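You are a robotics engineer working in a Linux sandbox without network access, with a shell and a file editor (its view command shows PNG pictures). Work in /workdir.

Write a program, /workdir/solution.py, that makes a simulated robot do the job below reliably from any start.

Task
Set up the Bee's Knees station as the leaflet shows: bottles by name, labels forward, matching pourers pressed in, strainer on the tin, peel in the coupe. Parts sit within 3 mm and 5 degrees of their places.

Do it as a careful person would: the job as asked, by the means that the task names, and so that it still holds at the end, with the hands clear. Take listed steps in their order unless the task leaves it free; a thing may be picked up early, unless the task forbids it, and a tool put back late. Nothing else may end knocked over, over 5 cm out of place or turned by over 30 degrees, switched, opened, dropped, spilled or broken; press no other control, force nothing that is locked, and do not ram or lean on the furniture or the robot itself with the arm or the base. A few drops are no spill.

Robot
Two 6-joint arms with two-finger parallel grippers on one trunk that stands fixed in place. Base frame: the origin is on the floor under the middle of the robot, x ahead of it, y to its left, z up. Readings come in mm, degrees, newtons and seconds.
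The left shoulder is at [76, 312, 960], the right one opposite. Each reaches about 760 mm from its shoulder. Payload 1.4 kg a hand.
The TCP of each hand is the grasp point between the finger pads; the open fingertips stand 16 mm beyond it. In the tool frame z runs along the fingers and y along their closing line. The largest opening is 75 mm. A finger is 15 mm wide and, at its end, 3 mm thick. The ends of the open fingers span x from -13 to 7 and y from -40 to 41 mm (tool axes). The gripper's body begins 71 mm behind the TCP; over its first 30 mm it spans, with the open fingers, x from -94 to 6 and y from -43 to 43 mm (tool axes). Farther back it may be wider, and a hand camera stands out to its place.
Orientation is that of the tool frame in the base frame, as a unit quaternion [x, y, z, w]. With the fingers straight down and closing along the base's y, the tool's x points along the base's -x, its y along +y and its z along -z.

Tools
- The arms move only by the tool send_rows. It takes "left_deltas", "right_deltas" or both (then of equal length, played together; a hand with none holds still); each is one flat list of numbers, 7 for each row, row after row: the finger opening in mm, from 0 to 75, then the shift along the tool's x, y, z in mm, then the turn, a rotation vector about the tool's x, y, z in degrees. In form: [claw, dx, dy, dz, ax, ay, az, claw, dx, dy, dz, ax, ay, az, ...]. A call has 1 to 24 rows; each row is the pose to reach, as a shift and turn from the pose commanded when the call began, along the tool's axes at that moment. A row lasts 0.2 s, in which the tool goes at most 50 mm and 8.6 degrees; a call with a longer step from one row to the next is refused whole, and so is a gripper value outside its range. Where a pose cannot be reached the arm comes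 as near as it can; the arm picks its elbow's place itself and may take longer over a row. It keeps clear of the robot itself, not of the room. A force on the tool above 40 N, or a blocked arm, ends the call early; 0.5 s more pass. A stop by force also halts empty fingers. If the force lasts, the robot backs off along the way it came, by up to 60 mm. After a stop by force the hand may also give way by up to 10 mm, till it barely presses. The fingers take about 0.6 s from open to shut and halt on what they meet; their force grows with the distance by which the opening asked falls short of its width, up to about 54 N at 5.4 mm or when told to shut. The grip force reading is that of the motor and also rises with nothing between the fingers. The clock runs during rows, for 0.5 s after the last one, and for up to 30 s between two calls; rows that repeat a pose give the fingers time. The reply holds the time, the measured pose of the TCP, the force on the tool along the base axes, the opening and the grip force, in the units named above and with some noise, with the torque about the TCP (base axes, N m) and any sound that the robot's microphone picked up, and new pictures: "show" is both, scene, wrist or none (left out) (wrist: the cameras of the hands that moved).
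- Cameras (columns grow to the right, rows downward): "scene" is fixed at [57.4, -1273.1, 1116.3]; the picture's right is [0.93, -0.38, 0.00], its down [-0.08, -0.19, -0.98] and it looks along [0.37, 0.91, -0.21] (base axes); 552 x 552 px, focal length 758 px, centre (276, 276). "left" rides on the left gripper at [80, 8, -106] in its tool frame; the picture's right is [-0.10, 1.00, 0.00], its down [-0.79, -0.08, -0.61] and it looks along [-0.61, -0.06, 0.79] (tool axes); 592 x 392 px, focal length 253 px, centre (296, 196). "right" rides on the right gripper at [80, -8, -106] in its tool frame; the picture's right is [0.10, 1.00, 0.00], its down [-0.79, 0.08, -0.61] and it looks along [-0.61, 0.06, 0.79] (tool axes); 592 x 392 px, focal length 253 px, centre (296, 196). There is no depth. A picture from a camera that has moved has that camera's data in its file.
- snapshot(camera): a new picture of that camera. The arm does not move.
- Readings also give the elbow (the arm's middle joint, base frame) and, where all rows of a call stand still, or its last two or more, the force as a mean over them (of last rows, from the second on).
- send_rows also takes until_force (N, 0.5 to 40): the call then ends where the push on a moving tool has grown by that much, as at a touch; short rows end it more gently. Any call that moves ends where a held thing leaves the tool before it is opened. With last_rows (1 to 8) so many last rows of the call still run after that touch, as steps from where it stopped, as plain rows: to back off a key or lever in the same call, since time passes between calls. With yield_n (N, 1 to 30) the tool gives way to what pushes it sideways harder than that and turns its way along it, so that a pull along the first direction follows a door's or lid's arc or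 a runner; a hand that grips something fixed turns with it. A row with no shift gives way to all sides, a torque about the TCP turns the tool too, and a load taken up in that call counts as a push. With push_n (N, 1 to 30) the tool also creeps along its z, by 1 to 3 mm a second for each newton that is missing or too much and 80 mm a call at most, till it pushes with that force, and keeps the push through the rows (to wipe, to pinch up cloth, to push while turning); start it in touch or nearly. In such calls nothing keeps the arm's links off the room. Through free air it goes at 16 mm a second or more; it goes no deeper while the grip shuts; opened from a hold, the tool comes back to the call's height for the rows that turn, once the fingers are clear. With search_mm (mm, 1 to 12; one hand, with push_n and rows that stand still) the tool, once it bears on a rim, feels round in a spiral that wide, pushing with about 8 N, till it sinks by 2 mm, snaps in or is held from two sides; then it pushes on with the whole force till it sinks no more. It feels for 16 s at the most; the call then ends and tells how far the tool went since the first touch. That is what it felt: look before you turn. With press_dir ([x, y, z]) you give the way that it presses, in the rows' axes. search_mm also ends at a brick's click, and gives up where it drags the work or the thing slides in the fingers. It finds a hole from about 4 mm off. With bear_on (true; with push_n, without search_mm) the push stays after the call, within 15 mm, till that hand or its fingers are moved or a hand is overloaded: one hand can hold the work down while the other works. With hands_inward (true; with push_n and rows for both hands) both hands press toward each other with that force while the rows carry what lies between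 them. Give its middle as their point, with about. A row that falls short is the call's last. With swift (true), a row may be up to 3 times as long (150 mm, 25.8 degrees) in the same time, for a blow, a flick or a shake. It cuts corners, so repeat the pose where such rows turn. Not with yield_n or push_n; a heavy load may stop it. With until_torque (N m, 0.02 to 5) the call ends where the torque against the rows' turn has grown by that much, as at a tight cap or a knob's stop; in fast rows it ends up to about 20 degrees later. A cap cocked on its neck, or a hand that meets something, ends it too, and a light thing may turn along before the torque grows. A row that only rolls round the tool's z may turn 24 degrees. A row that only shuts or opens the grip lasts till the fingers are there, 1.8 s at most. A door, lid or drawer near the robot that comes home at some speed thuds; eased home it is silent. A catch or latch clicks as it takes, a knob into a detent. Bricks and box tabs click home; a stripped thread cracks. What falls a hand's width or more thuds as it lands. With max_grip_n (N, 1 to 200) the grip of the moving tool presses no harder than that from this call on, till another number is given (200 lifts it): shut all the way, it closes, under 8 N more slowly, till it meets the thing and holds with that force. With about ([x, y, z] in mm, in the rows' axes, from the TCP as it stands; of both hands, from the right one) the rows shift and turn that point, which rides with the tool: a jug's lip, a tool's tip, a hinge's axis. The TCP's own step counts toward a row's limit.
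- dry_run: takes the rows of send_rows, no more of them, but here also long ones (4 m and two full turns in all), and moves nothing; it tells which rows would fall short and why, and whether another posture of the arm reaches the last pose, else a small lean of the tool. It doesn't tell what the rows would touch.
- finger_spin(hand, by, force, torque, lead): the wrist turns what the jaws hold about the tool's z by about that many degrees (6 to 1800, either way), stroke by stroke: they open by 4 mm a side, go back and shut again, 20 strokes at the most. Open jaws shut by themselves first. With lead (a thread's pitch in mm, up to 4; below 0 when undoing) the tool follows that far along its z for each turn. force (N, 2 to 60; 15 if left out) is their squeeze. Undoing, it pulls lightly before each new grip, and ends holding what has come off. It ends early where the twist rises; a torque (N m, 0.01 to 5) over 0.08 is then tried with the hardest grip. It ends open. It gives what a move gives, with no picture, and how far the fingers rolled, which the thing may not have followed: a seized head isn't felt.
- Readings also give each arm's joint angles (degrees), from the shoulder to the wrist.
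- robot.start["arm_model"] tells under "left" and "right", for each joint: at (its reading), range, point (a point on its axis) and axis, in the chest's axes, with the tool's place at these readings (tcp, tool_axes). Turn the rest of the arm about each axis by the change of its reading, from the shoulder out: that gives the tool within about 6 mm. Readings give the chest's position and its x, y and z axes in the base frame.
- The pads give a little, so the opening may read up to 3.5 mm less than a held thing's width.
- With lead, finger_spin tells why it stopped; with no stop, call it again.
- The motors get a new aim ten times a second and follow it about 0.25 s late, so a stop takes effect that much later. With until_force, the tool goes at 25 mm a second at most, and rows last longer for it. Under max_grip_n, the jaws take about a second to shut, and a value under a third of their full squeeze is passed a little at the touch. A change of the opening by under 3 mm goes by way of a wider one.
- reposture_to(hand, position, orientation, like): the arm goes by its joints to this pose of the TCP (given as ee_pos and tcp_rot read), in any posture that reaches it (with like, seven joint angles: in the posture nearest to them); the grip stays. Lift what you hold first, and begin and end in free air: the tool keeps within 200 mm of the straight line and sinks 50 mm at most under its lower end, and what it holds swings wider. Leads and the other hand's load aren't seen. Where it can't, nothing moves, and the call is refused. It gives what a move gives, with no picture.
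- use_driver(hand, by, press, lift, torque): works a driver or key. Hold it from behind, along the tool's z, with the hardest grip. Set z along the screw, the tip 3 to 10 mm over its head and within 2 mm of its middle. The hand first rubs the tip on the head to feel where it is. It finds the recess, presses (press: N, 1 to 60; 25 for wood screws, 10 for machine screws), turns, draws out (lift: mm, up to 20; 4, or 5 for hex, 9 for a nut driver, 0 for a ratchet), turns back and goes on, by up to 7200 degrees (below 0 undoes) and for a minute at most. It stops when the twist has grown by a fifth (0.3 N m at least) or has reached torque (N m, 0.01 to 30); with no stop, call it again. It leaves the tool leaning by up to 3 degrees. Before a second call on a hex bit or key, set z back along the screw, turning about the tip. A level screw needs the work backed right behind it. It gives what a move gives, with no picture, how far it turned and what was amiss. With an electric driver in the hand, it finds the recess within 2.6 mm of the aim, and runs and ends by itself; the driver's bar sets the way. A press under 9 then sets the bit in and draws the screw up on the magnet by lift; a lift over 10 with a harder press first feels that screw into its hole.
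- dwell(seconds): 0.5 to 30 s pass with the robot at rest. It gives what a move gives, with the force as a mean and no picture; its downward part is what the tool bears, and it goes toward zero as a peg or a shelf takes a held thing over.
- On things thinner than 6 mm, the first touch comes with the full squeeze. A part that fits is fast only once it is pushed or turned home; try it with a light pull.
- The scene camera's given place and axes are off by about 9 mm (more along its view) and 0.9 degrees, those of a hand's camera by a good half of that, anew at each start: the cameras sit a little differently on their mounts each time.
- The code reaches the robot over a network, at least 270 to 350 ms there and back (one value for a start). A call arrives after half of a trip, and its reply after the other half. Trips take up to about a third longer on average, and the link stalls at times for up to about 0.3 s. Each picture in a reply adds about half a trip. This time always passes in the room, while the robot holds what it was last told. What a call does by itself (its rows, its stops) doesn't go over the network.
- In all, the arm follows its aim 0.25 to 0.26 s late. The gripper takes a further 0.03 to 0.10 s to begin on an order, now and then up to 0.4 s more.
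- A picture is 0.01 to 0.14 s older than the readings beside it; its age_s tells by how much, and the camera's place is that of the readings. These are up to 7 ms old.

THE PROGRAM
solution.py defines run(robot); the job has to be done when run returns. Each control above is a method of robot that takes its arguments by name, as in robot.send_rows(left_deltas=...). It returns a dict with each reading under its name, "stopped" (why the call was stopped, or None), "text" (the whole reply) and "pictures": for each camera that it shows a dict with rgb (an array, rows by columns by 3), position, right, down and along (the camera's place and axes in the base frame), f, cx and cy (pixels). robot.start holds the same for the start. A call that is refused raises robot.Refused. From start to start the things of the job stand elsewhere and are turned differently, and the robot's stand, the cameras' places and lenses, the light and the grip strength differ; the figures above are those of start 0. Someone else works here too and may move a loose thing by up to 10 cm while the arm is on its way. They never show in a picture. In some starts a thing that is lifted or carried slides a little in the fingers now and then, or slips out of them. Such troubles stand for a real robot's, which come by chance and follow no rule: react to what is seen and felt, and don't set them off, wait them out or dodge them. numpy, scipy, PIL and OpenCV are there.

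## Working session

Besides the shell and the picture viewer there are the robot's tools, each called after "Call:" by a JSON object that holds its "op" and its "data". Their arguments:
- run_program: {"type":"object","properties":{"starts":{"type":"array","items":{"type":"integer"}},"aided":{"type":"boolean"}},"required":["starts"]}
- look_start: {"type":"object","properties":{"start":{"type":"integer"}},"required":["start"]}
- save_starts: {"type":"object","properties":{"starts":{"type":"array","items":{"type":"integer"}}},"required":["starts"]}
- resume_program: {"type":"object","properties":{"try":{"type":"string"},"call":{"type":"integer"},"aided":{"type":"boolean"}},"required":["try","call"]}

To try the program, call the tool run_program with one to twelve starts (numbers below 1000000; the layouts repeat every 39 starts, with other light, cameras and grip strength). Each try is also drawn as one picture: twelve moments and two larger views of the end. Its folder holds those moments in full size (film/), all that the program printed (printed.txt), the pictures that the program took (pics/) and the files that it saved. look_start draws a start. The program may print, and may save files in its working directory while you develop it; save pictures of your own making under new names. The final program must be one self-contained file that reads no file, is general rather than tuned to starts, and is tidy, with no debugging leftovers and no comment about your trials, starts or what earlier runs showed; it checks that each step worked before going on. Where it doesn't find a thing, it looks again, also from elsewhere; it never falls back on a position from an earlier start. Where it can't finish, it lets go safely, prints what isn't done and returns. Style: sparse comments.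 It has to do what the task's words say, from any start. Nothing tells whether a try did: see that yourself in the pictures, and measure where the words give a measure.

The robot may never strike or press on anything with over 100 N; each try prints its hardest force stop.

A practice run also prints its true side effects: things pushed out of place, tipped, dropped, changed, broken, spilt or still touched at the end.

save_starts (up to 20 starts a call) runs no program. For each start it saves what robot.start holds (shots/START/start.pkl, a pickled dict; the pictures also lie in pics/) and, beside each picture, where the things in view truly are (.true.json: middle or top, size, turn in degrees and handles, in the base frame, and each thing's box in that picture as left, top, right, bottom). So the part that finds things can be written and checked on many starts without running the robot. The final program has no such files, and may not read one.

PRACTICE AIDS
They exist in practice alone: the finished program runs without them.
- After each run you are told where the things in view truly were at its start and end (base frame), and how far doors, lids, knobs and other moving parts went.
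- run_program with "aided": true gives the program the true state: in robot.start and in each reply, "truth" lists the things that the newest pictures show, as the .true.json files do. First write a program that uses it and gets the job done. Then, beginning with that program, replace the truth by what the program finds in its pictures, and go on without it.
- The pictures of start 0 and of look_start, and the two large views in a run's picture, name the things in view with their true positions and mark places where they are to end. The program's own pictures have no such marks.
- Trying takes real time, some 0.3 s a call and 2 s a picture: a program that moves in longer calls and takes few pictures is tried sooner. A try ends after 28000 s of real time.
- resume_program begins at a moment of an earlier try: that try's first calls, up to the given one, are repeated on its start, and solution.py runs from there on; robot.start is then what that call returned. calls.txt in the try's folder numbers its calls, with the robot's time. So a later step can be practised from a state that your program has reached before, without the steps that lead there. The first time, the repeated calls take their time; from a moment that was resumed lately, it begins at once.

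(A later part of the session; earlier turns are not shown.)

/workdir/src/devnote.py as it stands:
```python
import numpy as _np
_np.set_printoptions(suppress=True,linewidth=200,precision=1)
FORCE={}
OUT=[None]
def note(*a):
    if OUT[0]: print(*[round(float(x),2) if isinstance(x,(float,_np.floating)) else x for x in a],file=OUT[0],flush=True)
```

```bash
cd /workdir; for d in runs/010_*; do echo $d; grep -h -E "REPLY|Trouble|^\[" $d/notes.txt | cut -c1-200; done
```

```text
runs/010_start12
[ 2.3 -1.5 14.8  0.   0.3  0.4  0.1  0.   0.  -1.7 -0.5 -3.   0.   0.1  0.1  0.3  1.4  0.   0.   0.1  1.1 -3.9  1.   0.1 -1.1  0. ] [505.9 -28.4 -90.2] [498.0, -26.0, 752.0] -90.0
[-0.6  4.2 21.1  0.4 -0.2  0.2  0.2 -0.1 -0.3  2.1 -1.2  3.2  0.   0.   0.1  0.5  1.4  0.   0.1  0.1 15.2  4.6 -2.7 -0.1 -0.7  0. ] [505.9 -28.4 -90.2] [498.0, -26.0, 752.0] -90.0
runs/010_start15
[-2.8  0.4  0.   0.3  0.2  0.5 -0.   0.   0.2 -1.8 -0.2  0.3 -0.   0.   0.   0.3  1.   0.   0.   0.2  6.4  0.5  1.7 -0.1 -0.6 -0. ] [ 502.4    1.3 -102.4] [490.0, 2.0, 752.0] -102.0
[ 6.1 -5.5  2.9  0.2 -0.  -0.6  0.1 -0.1 -0.3 -0.8 -0.5 -1.2 -0.   0.   0.1  0.3  1.5  0.   0.1  0.1  9.6 -0.4 -0.4 -0.1 -0.6  0. ] [ 502.4    1.3 -102.4] [490.0, 2.0, 752.0] -102.0
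runs/010_start18
[ 3.5 -3.2  0.5  0.1 -0.7  0.2 -0.2  0.9 -0.8  1.2  0.2  3.3  0.   0.   0.1  0.3  1.2  0.   0.3  0.1  4.  -0.7 -2.7 -0.1 -1.4 -0. ] [494.1 107.3 -87.8] [494.0, 110.0, 752.0] -88.0
[ 0.   2.7 -7.5 -0.2 -0.2 -0.4  0.4  0.1 -0.2  2.5 -1.8  1.5  0.   0.1  0.1  0.3  1.1  0.   0.1  0.1 11.6  0.3 -6.   0.2 -1.2  0. ] [494.1 107.3 -87.8] [494.0, 110.0, 752.0] -88.0
runs/010_start19
[-1.4  0.9  4.3  0.5 -0.   0.2 -0.1 -0.5 -0.2 -3.   0.9  0.9 -0.   0.1  0.   0.2  1.1  0.   0.1  0.1 -2.4 -1.4 -2.4 -0.2 -0.7 -0. ] [468.8  15.7 -91.5] [458.0, 17.0, 752.0] -91.0
[  2.    0.6 -10.5   0.3   0.3  -0.9   0.5   0.6   0.    0.9  -1.9   3.4  -0.    0.    0.1   0.3   1.1   0.    0.1   0.1  17.3   2.1   0.1   0.2  -1.3   0.1] [468.8  15.7 -91.5] [458.0, 17.0, 752.0] -
runs/010_start21
[ 3.2 -6.1  0.1 -0.1  0.3 -0.5  0.8  0.2 -0.8 -0.7 -4.3 -5.5  0.   0.1  0.   0.5  1.   0.   0.1  0.1 -4.7 -2.8  0.   0.3 -0.6  0.1] [449.  -54.8 -88.5] [447.0, -49.0, 752.0] -88.0
[ 0.5 -5.7 11.6 -0.2  0.9 -0.6 -0.1  0.4 -0.1  2.8 -2.4  1.4  0.   0.   0.1  0.4  1.5  0.   0.5  0.2 19.1  3.7 -1.6  0.3 -1.1 -0. ] [449.  -54.8 -88.5] [447.0, -49.0, 752.0] -88.0
runs/010_start22
[-3.9  2.5 -0.1 -0.5 -1.   0.6  0.4  0.4 -0.8  3.3 -1.8  5.2 -0.   0.   0.   0.4  1.3  0.   0.1  0.1 10.4  2.6 -5.2 -0.  -0.9  0. ] [402.7 -55.6 -95.8] [402.0, -52.0, 752.0] -95.0
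[  0.1   0.8 -13.3   0.2   0.4   0.1  -0.5   0.2   0.2  -0.2   1.3   0.9  -0.    0.    0.1   0.4   1.    0.    0.1   0.1   5.1  -2.6   0.3   0.   -0.9  -0.1] [402.7 -55.6 -95.8] [402.0, -52.0, 752.0] 
runs/010_start30
[-3.  -0.7  0.8 -0.3 -0.6  0.4 -0.3  0.8  0.   1.3  0.4  1.8 -0.   0.   0.1  0.3  1.6  0.   0.2  0.1 13.6 -2.3  0.6 -0.1 -1.4 -0. ] [428.4 -57.3 -90.2] [420.0, -54.0, 752.0] -90.0
[-0.3  1.2  6.3 -0.3  0.   0.4 -0.1  0.6 -0.7 -1.4 -1.   0.9 -0.   0.   0.1  0.4  1.4  0.   0.1  0.1  1.7  2.1 -0.1 -0.1 -1.1 -0. ] [428.4 -57.3 -90.2] [420.0, -54.0, 752.0] -90.0
runs/010_start31
[ 3.2 -3.8 11.3  0.3  0.4 -0.4  0.1  0.7 -0.5 -0.9 -0.9 -1.3  0.   0.   0.1  0.4  1.   0.   0.1  0.2 11.6 -1.6 -1.   0.1 -1.3  0. ] [474.2  -9.7 -90.9] [457.0, -8.0, 752.0] -91.0
[-5.7 -1.4  1.4  0.   0.1 -0.5  0.  -0.  -0.2 -3.1 -1.1 -0.3  0.   0.   0.   0.5  1.3  0.  -0.1  0.1  3.7  1.3  1.9  0.4 -0.8 -0. ] [474.2  -9.7 -90.9] [457.0, -8.0, 752.0] -91.0
runs/010_start5
[ 7.7  2.7  3.7  0.4 -0.7 -0.3 -0.2  0.9 -0.  -0.7  0.1  3.6 -0.   0.   0.1  0.3  1.2  0.   0.1  0.1  7.3  1.5  1.2  0.1 -1.5 -0. ] [ 506.7 -102.4  -95.1] [497.0, -100.0, 752.0] -95.0
[-1.9 -5.1 -4.5 -0.1  0.2 -0.7  0.1  0.8 -0.3 -0.5 -0.7 -1.6 -0.   0.   0.   0.3  1.1  0.   0.2  0.1  9.  -1.3 -2.3  0.  -1.5  0. ] [ 506.7 -102.4  -95.1] [497.0, -100.0, 752.0] -95.0
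runs/010_start9
[-3.3  3.6  6.5 -0.5  0.6 -0.1 -0.  -0.4 -0.2 -2.6  1.4 -2.4 -0.   0.   0.1  0.2  1.2  0.   0.1  0.1 -3.7 -2.3  0.9 -0.1 -0.4 -0. ] [365.8 -55.1 -91.4] [360.0, -59.0, 752.0] -92.0
[-1.3 -6.9 -5.9  0.2 -0.4 -1.1  0.2  1.   0.2  3.2 -0.5 -1.3 -0.   0.   0.1  0.3  1.4  0.   0.1  0.1 19.6  2.7 -0.3  0.4 -1.6  0. ] [365.8 -55.1 -91.4] [360.0, -59.0, 752.0] -92.0
```

```bash
cd /workdir && ls -la . src tools && wc -l src/*.py && cat src/geo.py src/shapes.py
```

```text
.:
total 104
drwxr-xr-x  9 agent agent  4096 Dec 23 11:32 .
drwxr-xr-x 22 root  root   4096 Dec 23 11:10 ..
drwxr-xr-x  2 agent agent  4096 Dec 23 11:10 pics
drwxr-xr-x 24 agent agent  4096 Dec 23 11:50 runs
drwxr-xr-x 42 agent agent  4096 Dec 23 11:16 shots
-rw-r--r--  1 agent agent 64468 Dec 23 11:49 solution.py
drwxr-xr-x  3 agent agent  4096 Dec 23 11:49 src
drwxr-xr-x  3 agent agent  4096 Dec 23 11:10 start0
drwxr-xr-x  2 agent agent  4096 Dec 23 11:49 tools
drwxr-xr-x  2 agent agent  4096 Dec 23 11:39 v

src:
total 124
drwxr-xr-x 3 agent agent  4096 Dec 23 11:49 .
drwxr-xr-x 9 agent agent  4096 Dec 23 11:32 ..
drwxr-xr-x 2 agent agent  4096 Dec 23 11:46 __pycache__
-rw-r--r-- 1 agent agent  6806 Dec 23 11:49 arm.py
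-rw-r--r-- 1 agent agent  4958 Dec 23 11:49 body.py
-rw-r--r-- 1 agent agent  2061 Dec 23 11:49 dev.py
-rw-r--r-- 1 agent agent   238 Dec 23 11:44 devnote.py
-rw-r--r-- 1 agent agent  1937 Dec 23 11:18 explore1.py
-rw-r--r-- 1 agent agent  2359 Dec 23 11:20 explore2.py
-rw-r--r-- 1 agent agent  4145 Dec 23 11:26 explore3.py
-rw-r--r-- 1 agent agent  1384 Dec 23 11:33 explore4.py
-rw-r--r-- 1 agent agent  5171 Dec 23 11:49 geo.py
-rw-r--r-- 1 agent agent  2365 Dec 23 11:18 kin.py
-rw-r--r-- 1 agent agent 11348 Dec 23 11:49 scene.py
-rw-r--r-- 1 agent agent 17741 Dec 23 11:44 shapes.py
-rw-r--r-- 1 agent agent  9339 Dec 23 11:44 vision.py
-rw-r--r-- 1 agent agent  6640 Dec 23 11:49 watch.py
-rw-r--r-- 1 agent agent   421 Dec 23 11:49 x_scan.py

tools:
total 64
drwxr-xr-x 2 agent agent 4096 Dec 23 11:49 .
drwxr-xr-x 9 agent agent 4096 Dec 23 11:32 ..
-rw-r--r-- 1 agent agent 5857 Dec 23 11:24 boardfit.py
-rw-r--r-- 1 agent agent 1391 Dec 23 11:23 boardgeo.py
-rw-r--r-- 1 agent agent  836 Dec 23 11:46 build.py
-rw-r--r-- 1 agent agent 1777 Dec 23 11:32 cal0.py
-rw-r--r-- 1 agent agent 2641 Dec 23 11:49 dbg.py
-rw-r--r-- 1 agent agent  691 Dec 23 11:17 fkcheck.py
-rw-r--r-- 1 agent agent 2369 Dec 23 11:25 kinfit.py
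-rw-r--r-- 1 agent agent  488 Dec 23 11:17 mont.py
-rw-r--r-- 1 agent agent  638 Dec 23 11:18 pm.py
-rw-r--r-- 1 agent agent  967 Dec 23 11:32 rect.py
-rw-r--r-- 1 agent agent  740 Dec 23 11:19 rect0.py
-rw-r--r-- 1 agent agent 2002 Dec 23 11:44 simplan.py
-rw-r--r-- 1 agent agent  873 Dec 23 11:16 survey.py
  135 src/arm.py
   98 src/body.py
   37 src/dev.py
    6 src/devnote.py
   43 src/explore1.py
   50 src/explore2.py
   72 src/explore3.py
   26 src/explore4.py
  163 src/geo.py
   70 src/kin.py
  196 src/scene.py
  394 src/shapes.py
  195 src/vision.py
  131 src/watch.py
    7 src/x_scan.py
 1623 total
"""Sets up the Bee's Knees station in the leaflet's order. Lengths are in mm, angles in degrees."""
from collections import namedtuple

import cv2
import numpy as np
from scipy import ndimage
from scipy.sparse import csgraph
from scipy.spatial import distance
from scipy.spatial.transform import Rotation as Rot

RNG = np.random.default_rng(0)
RAD = np.pi / 180
UP = np.array([0.0, 0.0, 1.0])
DOWN = np.diag([-1.0, 1.0, -1.0])
TABLE = 740.0
from devnote import *


class Trouble(Exception):
    """A step did not work out."""


# ---------------------------------------------------------------- poses

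def rot(axis, deg):
    a = np.asarray(deg, float) * RAD
    i, j, k = {"x": (1, 2, 0), "y": (2, 0, 1), "z": (0, 1, 2)}[axis]
    R = np.zeros(a.shape + (3, 3))
    R[..., i, i] = R[..., j, j] = np.cos(a)
    R[..., j, i], R[..., i, j], R[..., k, k] = np.sin(a), -np.sin(a), 1.0
    return R


def rotvec(v):
    return Rot.from_rotvec(v, degrees=True).as_matrix()


def logrot(R):
    return Rot.from_matrix(R).as_rotvec(degrees=True)


def pose(p=(0.0, 0.0, 0.0), R=np.eye(3)):
    p = np.asarray(p, float)
    T = np.zeros(np.broadcast_shapes(p.shape[:-1], R.shape[:-2]) + (4, 4))
    T[..., :3, :3], T[..., :3, 3], T[..., 3, 3] = R, p, 1.0
    return T


def inv(T):
    R = np.swapaxes(T[..., :3, :3], -1, -2)
    return pose(-(R @ T[..., :3, 3:])[..., 0], R)


def apply(T, pts):
    pts = np.asarray(pts, float)
    return pts @ np.swapaxes(T[..., :3, :3], -1, -2) + (T[:3, 3] if T.ndim == 2 else T[..., None, :3, 3])


def nudge(T, x):
    """Shifts a pose and turns it about its own origin, both along the base axes."""
    return pose(T[:3, 3] + x[..., :3], rotvec(x[..., 3:]) @ T[:3, :3])


def offset(A, B):
    """The nudge that leads from A to B."""
    return np.concatenate([B[..., :3, 3] - A[..., :3, 3],
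                           logrot(B[..., :3, :3] @ np.swapaxes(A[..., :3, :3], -1, -2))], -1)


def raised(T, dz):
    return pose([0, 0, dz]) @ T


def norm(v):
    return np.sqrt((np.asarray(v) ** 2).sum(-1))


def unit(v):
    return v / np.maximum(norm(v), 1e-9)[..., None]


def wrap(deg, period=360.0):
    return (deg + period / 2) % period - period / 2


def bearing(v):
    return np.arctan2(v[..., 1], v[..., 0]) / RAD


def yaw_of(T):
    return bearing(T[..., :3, 0])


def lean_of(T):
    return np.arccos(np.clip(T[..., 2, 2], -1, 1)) / RAD


def aim(yaw, tilt=0.0, bank=0.0):
    """Fingers down, then raised by tilt toward the heading yaw and banked to its left."""
    return rot("z", yaw) @ rot("x", bank) @ rot("y", -np.asarray(tilt)) @ DOWN


def grid(*axes):
    return [a.ravel() for a in np.meshgrid(*axes, indexing="ij")]


def spread(*sigmas):
    return np.diag(np.square(sigmas) + 1e-6)


# ---------------------------------------------------------------- kinematics

SIDE = {"left": 1.0, "right": -1.0}
UPPER, FORE, FORE_BEND = 264.0, np.hypot(245.0, 60.0), np.arctan2(60.0, 245.0)
LOW = np.array([-148.0, -88.0, 22.0, -88.0, -88.0, -118.0])
HIGH = np.array([148.0, 118.0, 162.0, 88.0, 88.0, 118.0])
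CHAIN = (((0, 0, 0), "z", 0), ((20, 0, 0), "y", 0), ((0, 0, 264), "y", 90),
         ((245, 0, 60), "y", 90), ((0, 0, -74), "x", 0), ((0, 0, -35.3), "z", 0))
FLANGE = pose([-44, 0, -131], DOWN)
MASSES = ((1, 1.5, (0, 0, 132)), (2, 1.0, (122, 0, 50)), (3, 0.45, (20, 0, -50)),
          (4, 0.35, (0, 0, 0)), (5, 0.7, (-10, 0, -30)))


def shoulder(hand):
    return np.array([60.0, 300.0 * SIDE[hand], 960.0])


def links(hand, q):
    """The frames of the six links and of the tool."""
    T, out = pose(shoulder(hand)), []
    for j, (p, axis, zero) in enumerate(CHAIN):
        T = T @ pose(p, rot(axis, q[..., j] - zero))
        out.append(T)
    return out + [T @ FLANGE]


def ik(hand, T):
    """Joint angles for tool poses, and the room that is left to the joints' ends and to full stretch."""
    R = T[..., :3, :3]
    w = T[..., :3, 3] - 166.3 * R[..., 2] - 44.0 * R[..., 0] - shoulder(hand)
    a = np.arctan2(w[..., 1], w[..., 0])
    M = rot("z", -a / RAD) @ R @ DOWN
    pitch = np.arctan2(M[..., 0, 2], M[..., 2, 2])
    bend = -np.arcsin(np.clip(M[..., 1, 2], -1, 1))
    roll = np.arctan2(M[..., 1, 0], M[..., 1, 1])
    r = np.hypot(w[..., 0], w[..., 1]) + 74.0 * np.sin(pitch) - 20.0
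    z = w[..., 2] + 74.0 * np.cos(pitch)
    d = np.hypot(r, z)
    knee = np.arccos(np.clip((d * d - UPPER ** 2 - FORE ** 2) / (2 * UPPER * FORE), -1, 1))
    q2 = np.arctan2(r, z) - np.arctan2(FORE * np.sin(knee), UPPER + FORE * np.cos(knee))
    q3 = knee + FORE_BEND
    q = np.stack([a, q2, q3, pitch + np.pi - q2 - q3, bend, roll], -1) / RAD
    return q, np.minimum(np.minimum(q - LOW, HIGH - q).min(-1), (UPPER + FORE - d) / 2)


def gravity_torque(hand, q, load):
    frames, torque = links(hand, q), np.zeros(q.shape)
    for k, mass, centre in MASSES + ((6, load, (0, 0, 0)),):
        p = (frames[k] @ np.append(centre, 1.0))[..., :3]
        for j in range(1, min(k, 5) + 1):
            axis, lever = frames[j][..., :3, "xyz".index(CHAIN[j][1])], p - frames[j][..., :3, 3]
            torque[..., j] += 9.81e-3 * mass * (axis[..., 1] * lever[..., 0] - axis[..., 0] * lever[..., 1])
    return torque
from geo import *
# ---------------------------------------------------------------- shapes

ANY, LIGHTER = np.zeros(3), np.ones(3) / 3
AROUND = np.arange(0.0, 360, 10)


def edge_rows(points, normals, contrast=ANY, weight=1.0):
    """Edge points: place, normal of the sight plane, colour change along it (zero for any), weight."""
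    n = len(points)
    return np.c_[points, unit(normals), np.broadcast_to(contrast, (n, 3)), np.broadcast_to(weight, n)]


def crease(curve, eye, contrast=ANY, weight=1.0, facing=(-2, 2), radius=0.0):
    """Edges of a curve where it faces the eye that much; with a radius, one side of a tube around it."""
    P, along, out = curve
    ray = unit(eye - P)
    m = unit(np.cross(along, ray))
    m *= np.where((m * out).sum(1) < 0, -1.0, 1.0)[:, None]
    face = (ray * out).sum(1)
    return edge_rows(P + np.reshape(radius, (-1, 1)) * m, m, contrast, weight)[(face > facing[0]) & (face < facing[1])]


def tube(curve, eye, radius, weight=1.0):
    return np.vstack([crease(curve, eye, ANY, weight, radius=s * radius) for s in (1, -1)])


def squircle(angle, p):
    """Support distance and point, at a normal's angle, of a unit section that is round for p = 2, square for 1."""
    u = np.stack([np.cos(angle), np.sin(angle)], -1)
    p = np.broadcast_to(p, np.shape(angle))[..., None]
    s = (np.abs(u) ** p).sum(-1, keepdims=True) ** (1 / p)
    return s[..., 0], np.sign(u) * (np.abs(u) / s) ** (p - 1)


def ring(r, z, n=32, centre=(0, 0), p=2.0, inward=False):
    a = (np.arange(n) + 0.5) * 2 * np.pi / n
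    u = np.c_[np.cos(a), np.sin(a), np.zeros(n)]
    out = unit(np.sign(u) * np.abs(u) ** (1 / (p - 1)))
    P = np.c_[r * squircle(bearing(out) * RAD, p)[1] + centre, np.full(n, z)]
    return P, np.cross(UP, out), -out if inward else out


def strokes(corners, normal=UP, step=8.0, closed=True):
    """Points along a polygon that runs counterclockwise about the normal."""
    corners, parts = np.array(corners, float), []
    for a, b in zip(corners, np.roll(corners, -1, 0) if closed else corners[1:]):
        n = max(2, round(norm(b - a) / step))
        parts.append(np.c_[a + np.outer((np.arange(n) + 0.7) / (n + 0.4), b - a), np.tile(unit(b - a), (n, 1))])
    parts = np.vstack(parts)
    return parts[:, :3], parts[:, 3:], np.cross(parts[:, 3:], normal)


def oblong(x, y, a, b, z, step=8.0, inward=False):
    return strokes([(x - a, y - b, z), (x + a, y - b, z), (x + a, y + b, z), (x - a, y + b, z)],
                   -UP if inward else UP, step)


def contour(profile, heights, eye, contrast=ANY, weight=1.0):
    """Silhouette of a turned profile of rows (r, z) or (r, z, p)."""
    profile, z = np.array(profile, float), np.tile(heights, 2).astype(float)
    side = np.repeat([1.0, -1.0], len(heights))

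    def section(angle, at):
        r = np.interp(at, profile[:, 1], profile[:, 0])
        s, xy = squircle(angle, np.interp(at, profile[:, 1], profile[:, 2]) if profile.shape[1] > 2 else 2.0)
        return r * s, r[:, None] * xy

    toward = bearing(eye) * RAD
    angle = toward + side * np.pi / 2
    for _ in range(3 if profile.shape[1] > 2 else 1):
        high, low = section(angle, z + 1)[0], section(angle, z - 1)[0]
        slope = (high - low) / 2
        cos = ((high + low) / 2 + slope * (eye[2] - z)) / max(norm(eye[:2]), 1e-3)
        angle = toward + side * np.arccos(np.clip(cos, -1, 1))
    rows = edge_rows(np.c_[section(angle, z)[1], z], np.c_[np.cos(angle), np.sin(angle), -slope], contrast, weight)
    return rows[np.abs(cos) < 0.9]


def box_gap(p, centre, half):
    d = np.abs(p - centre) - half
    return norm(np.maximum(d, 0)) + np.minimum(d.max(-1), 0)


class Turned:
    """Signed distance to an outline of rows (r, z) that is turned about z."""

    def __init__(self, outline):
        inside = np.zeros((800, 300), np.uint8)
        cv2.fillPoly(inside, [np.int32(np.round((np.array(outline)[:, :2] + (0, 100)) * 2))], 1)
        self.table = (cv2.distanceTransform(1 - inside, cv2.DIST_L2, 0)
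                      - cv2.distanceTransform(inside, cv2.DIST_L2, 0)) / 2

    def __call__(self, p):
        r, z = np.hypot(p[..., 0], p[..., 1]) * 2 + 0.5, p[..., 2] * 2 + 200.5
        return self.table[np.clip(z, 0, 799).astype(int), np.minimum(r, 299).astype(int)]


def hollow(profile, wall, floor):
    return [(0, 0)] + profile + [(r - wall, z) for r, z in profile[::-1] if z > floor] + [(0, floor)]


def pinches(heading, tilt, lowest, x=0.0, aside=0.0, bank=0.0, pad=(0, 0, 9)):
    """Tool poses with the pads over (x, 0), or aside of it along the closing line, and the fingertips that low."""
    R = aim(heading, tilt, bank)
    T = pose(np.c_[x - aside * np.sin(heading * RAD), aside * np.cos(heading * RAD), 0 * heading], R) @ inv(pose(pad))
    T[:, 2, 3] += lowest - apply(T, [(7, 0, 16), (-7, 0, 16)])[..., 2].min(1)
    return T


class Shape:
    """A rigid part whose origin is the middle of its foot.

    It gives edges(eye), gap(points) and grasps(): families of (tool poses, opening, width held, costs)."""
    bounds = ((0, 0, 0), (0, 0, 0))
    round = False
    mass, squeeze = 0.0, 200
    approach, lift, depth = 60.0, 32.0, 14.0

    def __init__(self):
        low, high = np.array(self.bounds, float)
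        self.middle, self.half = (low + high) / 2, (high - low) / 2
        self.skin_points = None

    def skin(self):
        """Points all over the surface."""
        if self.skin_points is None:
            p = np.stack(grid(*[np.arange(a, b + 0.1, 1.5) for a, b in zip(*self.bounds)]), 1)
            p = p[np.abs(self.gap(p)) < 1.0]
            p = p[np.argsort(-norm(p - self.middle))]
            self.skin_points = p[np.unique(np.floor(p / 13), axis=0, return_index=True)[1]]
        return self.skin_points


class ShutFingers(Shape):
    OUTLINE = np.array([(8.9, 1.05, 15), (8.9, 3.7, 0), (8.9, 6.2, -14), (8.9, 11.05, -26), (8.9, 16.25, -38)])

    def edges(self, eye):
        return np.vstack([crease(strokes(self.OUTLINE * (1, s, 1), (-s, 0, 0), 4, False), eye, weight=0.3) for s in (1, -1)])


class Board(Shape):
    bounds = ((-150, -100, 0), (150, 100, 24))
    TOP, FLOOR, BACK, FRONT, PLATES = 24.0, 10.0, 56.0, -50.0, 12.0
    COLUMNS, RADII = (-95.0, 0.0, 95.0), (30.1, 21.3, 35.3)
    INKS = ((0.6, -0.6, 0.0), (-0.3, -0.4, 0.5), (-0.6, 0.0, 0.4))

    def __init__(self):
        super().__init__()
        top = oblong(0, 0, 150, 100, self.TOP, 12)
        self.curves = [(top, LIGHTER, 1.0, (-2, 0)), (top, -LIGHTER, 1.0, (0.15, 2)),
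                       (oblong(0, 0, 150, 100, 0, 12), LIGHTER, 0.7, (0.15, 2))]
        for z, contrast, weight in ((self.TOP, -LIGHTER, 1.0), (self.FLOOR, LIGHTER, 0.4)):
            walls = [oblong(x, self.BACK, 27.5, 27.5, z, 9, True) for x in self.COLUMNS]
            walls += [ring(r, z, 24, (x, self.FRONT), inward=True) for x, r in zip(self.COLUMNS, self.RADII)]
            self.curves.append(([np.vstack(w) for w in zip(*walls)], contrast, weight, (0.3, 2)))
        self.curves += [(oblong(x, self.PLATES, 34.2, 8.9, self.TOP, 10), ink, 0.6, (-2, 2))
                        for x, ink in zip(self.COLUMNS, self.INKS)]

    def edges(self, eye):
        return np.vstack([crease(curve, eye, *rest) for curve, *rest in self.curves])

    def gap(self, p):
        i = np.clip(np.round(p[..., 0] / 95) + 1, 0, 2).astype(int)
        x = p[..., 0] - np.take(self.COLUMNS, i)
        pocket = np.minimum(np.maximum(np.abs(x), np.abs(p[..., 1] - self.BACK)) - 27.5,
                            np.hypot(x, p[..., 1] - self.FRONT) - np.take(self.RADII, i))
        return np.maximum(box_gap(p, self.middle, self.half), -np.maximum(pocket, self.FLOOR - p[..., 2]))


class Holder(Shape):
    bounds = ((-25, -95, 0), (25, 95, 24))
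    HOLES, SEAT = (-70.0, 0.0, 70.0), 6.0

    def edges(self, eye):
        return np.vstack([crease(oblong(0, 0, 25, 95, 24), eye, LIGHTER, facing=(-2, 0)),
                          crease(oblong(0, 0, 25, 95, 0), eye, LIGHTER, facing=(0, 2))])

    def gap(self, p):
        hole = np.hypot(p[..., 0], wrap(p[..., 1], 70.0)) - 10.5
        return np.maximum(box_gap(p, self.middle, self.half), -hole)


class Leaflet(Shape):
    bounds = ((-210, -97, 0), (210, 97, 266))
    FACE = pose([0, -96, 3], rot("x", 62))

    def edges(self, eye):
        def on_face(corners, **how):
            return strokes(apply(self.FACE, corners), self.FACE[:3, 2], 14, **how)
        sides = [on_face(c, closed=False) for c in ([(210, 0, 0), (210, 297, 0), (-210, 297, 0), (-210, 0, 0)],
                                                    [(-210, 0, 0), (210, 0, 0)])]
        return np.vstack([crease(sides[0], eye), crease(sides[1], eye, -LIGHTER)])

    def gap(self, p):
        face = apply(inv(self.FACE), p)[..., 2]
        back = (p[..., 1] - 97 + 0.19 * p[..., 2]) * 0.98
        return np.maximum(box_gap(p, self.middle, self.half), np.maximum(face, back))


class Bottle(Shape):
    bounds = ((-27, -27, 0), (27, 27, 170))
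    mass = 0.3
    HEIGHT, FACE = 170.0, 26.4
    LABEL = (17.0, 30.0, 55.5, 74.0)
    PROFILE = [(26.0, 0, 1.25), (26.0, 85, 1.25), (24.8, 97, 1.33), (21.0, 112, 1.55), (16.5, 125, 1.85),
               (14.5, 136, 2.0), (14.0, 146, 2.0), (14.0, 165, 2.0), (15.3, 167, 2.0), (15.3, 170, 2.0)]
    LIQUID = (24.0, 80.0)
    LIP = (13.5, 168.5, 1.7)
    turned = Turned([(0, 0, 0)] + PROFILE + [(0, 170, 0)])

    def __init__(self, ink):
        super().__init__()
        self.ink = np.array(ink)
        self.labelled = False

    def edges(self, eye):
        rows = [contour(self.PROFILE, np.arange(8, 84, 5), eye),
                contour(self.PROFILE, np.arange(90, 162, 6), eye, weight=0.6),
                tube(ring(*self.LIP[:2], 20), eye, self.LIP[2], 0.8),
                crease(ring(*self.LIQUID, 32, p=1.25), eye, weight=0.4),
                crease(ring(25.0, 0.7, 32, p=1.25), eye, weight=0.4, facing=(0.1, 2))]
        if self.labelled and unit(eye - (0, -self.FACE, 52))[1] < -0.25:
            a, low, mid, high = self.LABEL
            y, out = -self.FACE, (0, -1, 0)
            frame = strokes([(-a, y, low), (a, y, low), (a, y, high), (-a, y, high)], out, 4)
            band = strokes([(-a, y, mid), (a, y, mid)], out, 4, False)
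            rows += [crease(frame, eye, weight=2.0), crease(band, eye, self.ink, 2.0)]
        return np.vstack(rows)

    def gap(self, p):
        x, y = np.abs(p[..., 0]) + 1e-6, np.abs(p[..., 1])
        n = np.interp(p[..., 2], (85, 130), (5, 2))
        return self.turned(np.stack([(x ** n + y ** n) ** (1 / n), 0 * x, p[..., 2]], -1))

    def grasps(self):
        heading, tilt = grid(AROUND, (0, 15, 30, 45, 55, 65, 75, 85))
        return [(pinches(heading, tilt, 138, pad=(-4, 0, 4)), 60, 28, np.abs(tilt - 45) / 90)]


class Pourer(Shape):
    bounds = ((-18, -15, 0), (15, 15, 83))
    approach, lift, depth = 80.0, 34.0, 18.0
    PLUG = 18.0
    PROFILE = [(8.0, 0), (9.6, 17.9), (15.0, 18), (15.0, 30), (10.0, 34)]
    SPOUT = np.array([(0, 34, 4.6), (0, 44, 4.5), (-1.0, 52, 4.3), (-3.6, 62, 3.9), (-8.0, 72, 3.4), (-14.0, 81.5, 2.9)])
    turned = Turned([(0, 0)] + PROFILE + [(0, 34)])

    def spout(self, z):
        x, height, r = self.SPOUT.T
        return np.stack([np.interp(z, height, x), 0 * z, z], -1), np.interp(z, height, r)

    def edges(self, eye):
        z = np.arange(38, 81, 2.5)
        P, r = self.spout(z)
        along = unit(self.spout(z + 1)[0] - self.spout(z - 1)[0])
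        across = np.tile(norm(np.cross(along, unit(eye - P))) > 0.3, 2)
        low, high = self.PROFILE[2:4]
        return np.vstack([tube((P, along, np.cross(along, eye - P)), eye, r)[across],
                          contour(self.PROFILE, [3, 6, 9, 12, 15], eye, LIGHTER, 0.6),
                          contour(self.PROFILE, np.arange(20, 29, 2), eye, weight=1.5),
                          crease(ring(*low, 28), eye, facing=(-2 if eye[2] < 10 else 0.05, 2)),
                          crease(ring(*high, 28), eye, facing=(-2, 0)),
                          crease(ring(*high, 28), eye, weight=0.4, facing=(0, 2)),
                          crease(ring(*self.PROFILE[0], 12), eye, weight=0.6, facing=(0.2, 2))])

    def gap(self, p):
        centre, r = self.spout(np.clip(p[..., 2], 34, 81))
        return np.minimum(self.turned(p), norm(p - centre) - r)

    def grasps(self):
        heading, tilt = grid(AROUND, (0, 15, 30, 40, 50, 60, 70))
        on_spout = (np.abs(np.sin(heading * RAD)) > 0.8) & (tilt < 45)
        return [(pinches(heading, tilt, self.PLUG + 2), 52, 30, np.abs(tilt - 35) / 90 + on_spout)]


class Tin(Shape):
    bounds = ((-38, -38, 0), (38, 38, 120))
    round = True
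    mass = 0.12
    PROFILE = [(28.0, 0), (37.0, 120)]
    RIM = (36.8, 119.0, 1.0)
    gap = Turned([(0, 0)] + PROFILE + [(36, 120), (27, 2), (0, 2)])

    def edges(self, eye):
        return np.vstack([contour(self.PROFILE, np.arange(5, 116, 6), eye), tube(ring(*self.RIM[:2]), eye, self.RIM[2], 0.7),
                          crease(ring(*self.PROFILE[0]), eye, facing=(0.15, 2))])

    def grasps(self):
        heading, tilt, side = grid(AROUND, (0, 15, 30, 45), (1, -1))
        rim = pinches(heading, tilt, 102, aside=36 * side, bank=-4.3 * side), 26, 1.5, 0.3 + tilt / 90
        heading, tilt = grid(AROUND, (58, 65, 72))
        return [rim, (pinches(heading, tilt, 58), 75, 66, 0.5 + 0 * tilt)]


class Jigger(Shape):
    bounds = ((-24, -24, 0), (24, 24, 93))
    round = True
    mass = 0.06
    PROFILE = [(20.0, 0), (9.0, 35), (9.0, 42), (23.0, 92)]
    RIM = (22.7, 91.8, 0.8)
    gap = Turned([(0, 0)] + PROFILE + [(22, 92), (8, 44), (0, 44)])

    def edges(self, eye):
        return np.vstack([contour(self.PROFILE, np.r_[3:33:4, 46:90:4], eye), tube(ring(*self.RIM[:2], 24), eye, self.RIM[2], 0.7),
                          crease(ring(*self.PROFILE[0], 24), eye, facing=(-0.1, 2))])

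    def grasps(self):
        heading, tilt = grid(AROUND, (0, 15, 30, 45, 55, 65))
        return [(pinches(heading, tilt, 80, pad=(-2, 0, 6)), 70, 46, np.abs(tilt - 25) / 90)]


class Coupe(Shape):
    bounds = ((-45, -45, 0), (45, 45, 118))
    round = True
    mass, squeeze = 0.12, 25
    PROFILE = [(34.0, 0), (34.0, 2), (10.0, 7), (5.0, 15), (5.0, 56), (8.0, 62), (20.0, 70), (32.0, 80),
               (40.0, 92), (44.0, 105), (44.5, 118)]
    RIM = (43.2, 117.0, 1.3)
    FLOOR = 68.0
    gap = Turned(hollow(PROFILE, 3, FLOOR))

    def edges(self, eye):
        return np.vstack([tube(ring(*self.RIM[:2], 40), eye, self.RIM[2]),
                          contour(self.PROFILE, np.r_[18:56:5, 72:114:4], eye, weight=0.5),
                          crease(ring(self.PROFILE[0][0], 1.0), eye, weight=0.5)])

    def grasps(self):
        heading, tilt, side = grid(AROUND, (0, 15, 30, 45, 55), (1, -1))
        return [(pinches(heading, tilt, 105, aside=43 * side), 24, 3, np.abs(tilt - 15) / 60)]


class Strainer(Shape):
    bounds = ((-36, -47, 0), (110, 47, 12))
    mass, depth = 0.04, 10.0
    DISC, TOP = 34.0, 11.5
    HANDLE = [(36, -8), (100, -9), (108, -5), (108, 5), (100, 9), (36, 8)]
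    EAR = (120.0, 36.0, 50.0, 6.0)

    def edges(self, eye):
        disc = ring(self.DISC, self.TOP, 48)
        turn, near, far, half = self.EAR
        a = np.abs(bearing(disc[0]))
        ear = np.array([(near, -half, self.TOP), (far, -half, self.TOP), (far, half, self.TOP), (near, half, self.TOP)])
        curves = [[c[(a > 18) & (np.abs(a - turn) > 14)] for c in disc],
                  strokes([(x, y, self.TOP) for x, y in self.HANDLE], step=5, closed=False)]
        curves += [strokes(ear @ rot("z", s * turn).T, step=4, closed=False) for s in (1, -1)]
        return np.vstack([crease(c, eye) for c in curves])

    def gap(self, p):
        ear = np.stack([p[..., 0], np.abs(p[..., 1]), p[..., 2]], -1) @ rot("z", self.EAR[0])
        disc = box_gap(np.stack([np.hypot(p[..., 0], p[..., 1]), p[..., 2]], -1), (0, 5.7), (self.DISC, 5.7))
        return np.minimum(disc, np.minimum(box_gap(p, (70, 0, 10.6), (40, 9, 1)), box_gap(ear, (40, 0, 10.6), (10, 6, 1))))

    def grasps(self):
        heading, tilt, x = grid((0.0, 180.0), (-30, -15, 0, 15, 30, 45), (56, 70))
        return [(pinches(heading, tilt, 3.5, x), 38, 17, np.abs(tilt - 10) / 60 + (x - 56) / 30)]


class Dish(Shape):
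    bounds = ((-32, -32, 0), (32, 32, 8))
    round = True
    RIM, FLOOR = (31.7, 7.5), 3.5
    gap = Turned([(0, 0), (24, 0), (32, 6), (32, 8), (22, FLOOR), (0, FLOOR)])

    def edges(self, eye):
        return crease(ring(*self.RIM, 40), eye, (0, -0.3, -0.7))


class Peel(Shape):
    """A strip wound about x."""
    bounds = ((-16, -8, 0), (16, 8, 16))
    squeeze = 4
    approach, lift, depth = 80.0, 70.0, 0.0
    WIND = (8.0, 12.0, 3.5, 270.0, 0.0)

    def edges(self, eye):
        r, reach, half, sweep, phase = self.WIND
        u = np.linspace(-0.97, 0.97, 36)
        a = (sweep * u + phase) * RAD
        along = unit(np.c_[np.full(len(u), reach / (sweep * RAD)), r * np.cos(a), -r * np.sin(a)])
        P = np.c_[reach * u, r * np.sin(a), 8 + r * np.cos(a)]
        outside = (np.c_[0 * a, np.sin(a), np.cos(a)] * unit(eye - P)).sum(1)
        sides = [np.tile((s, 0.0, 0.0), (len(u), 1)) for s in (1, -1)]
        return np.vstack([crease((P + half * out, along, out), eye, (-0.35, -0.25, 0.6), np.where(outside > 0, 1.0, 0.4))
                          for out in sides])

    def gap(self, p):
        return box_gap(np.stack([p[..., 0], np.hypot(p[..., 1], p[..., 2] - 8)], -1), (0, 7.7), (15.5, 0.3))

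    def grasps(self):
        heading, tilt = grid((0.0, 180.0), (-15, 0, 10, 20, 30, 40))
        return [(pinches(heading, tilt, 3.0), 28, 16, np.abs(tilt - 15) / 60),
                (pinches(heading + 90, tilt, 3.0), 42, 31, 1.5 + np.abs(tilt - 15) / 60)]
```

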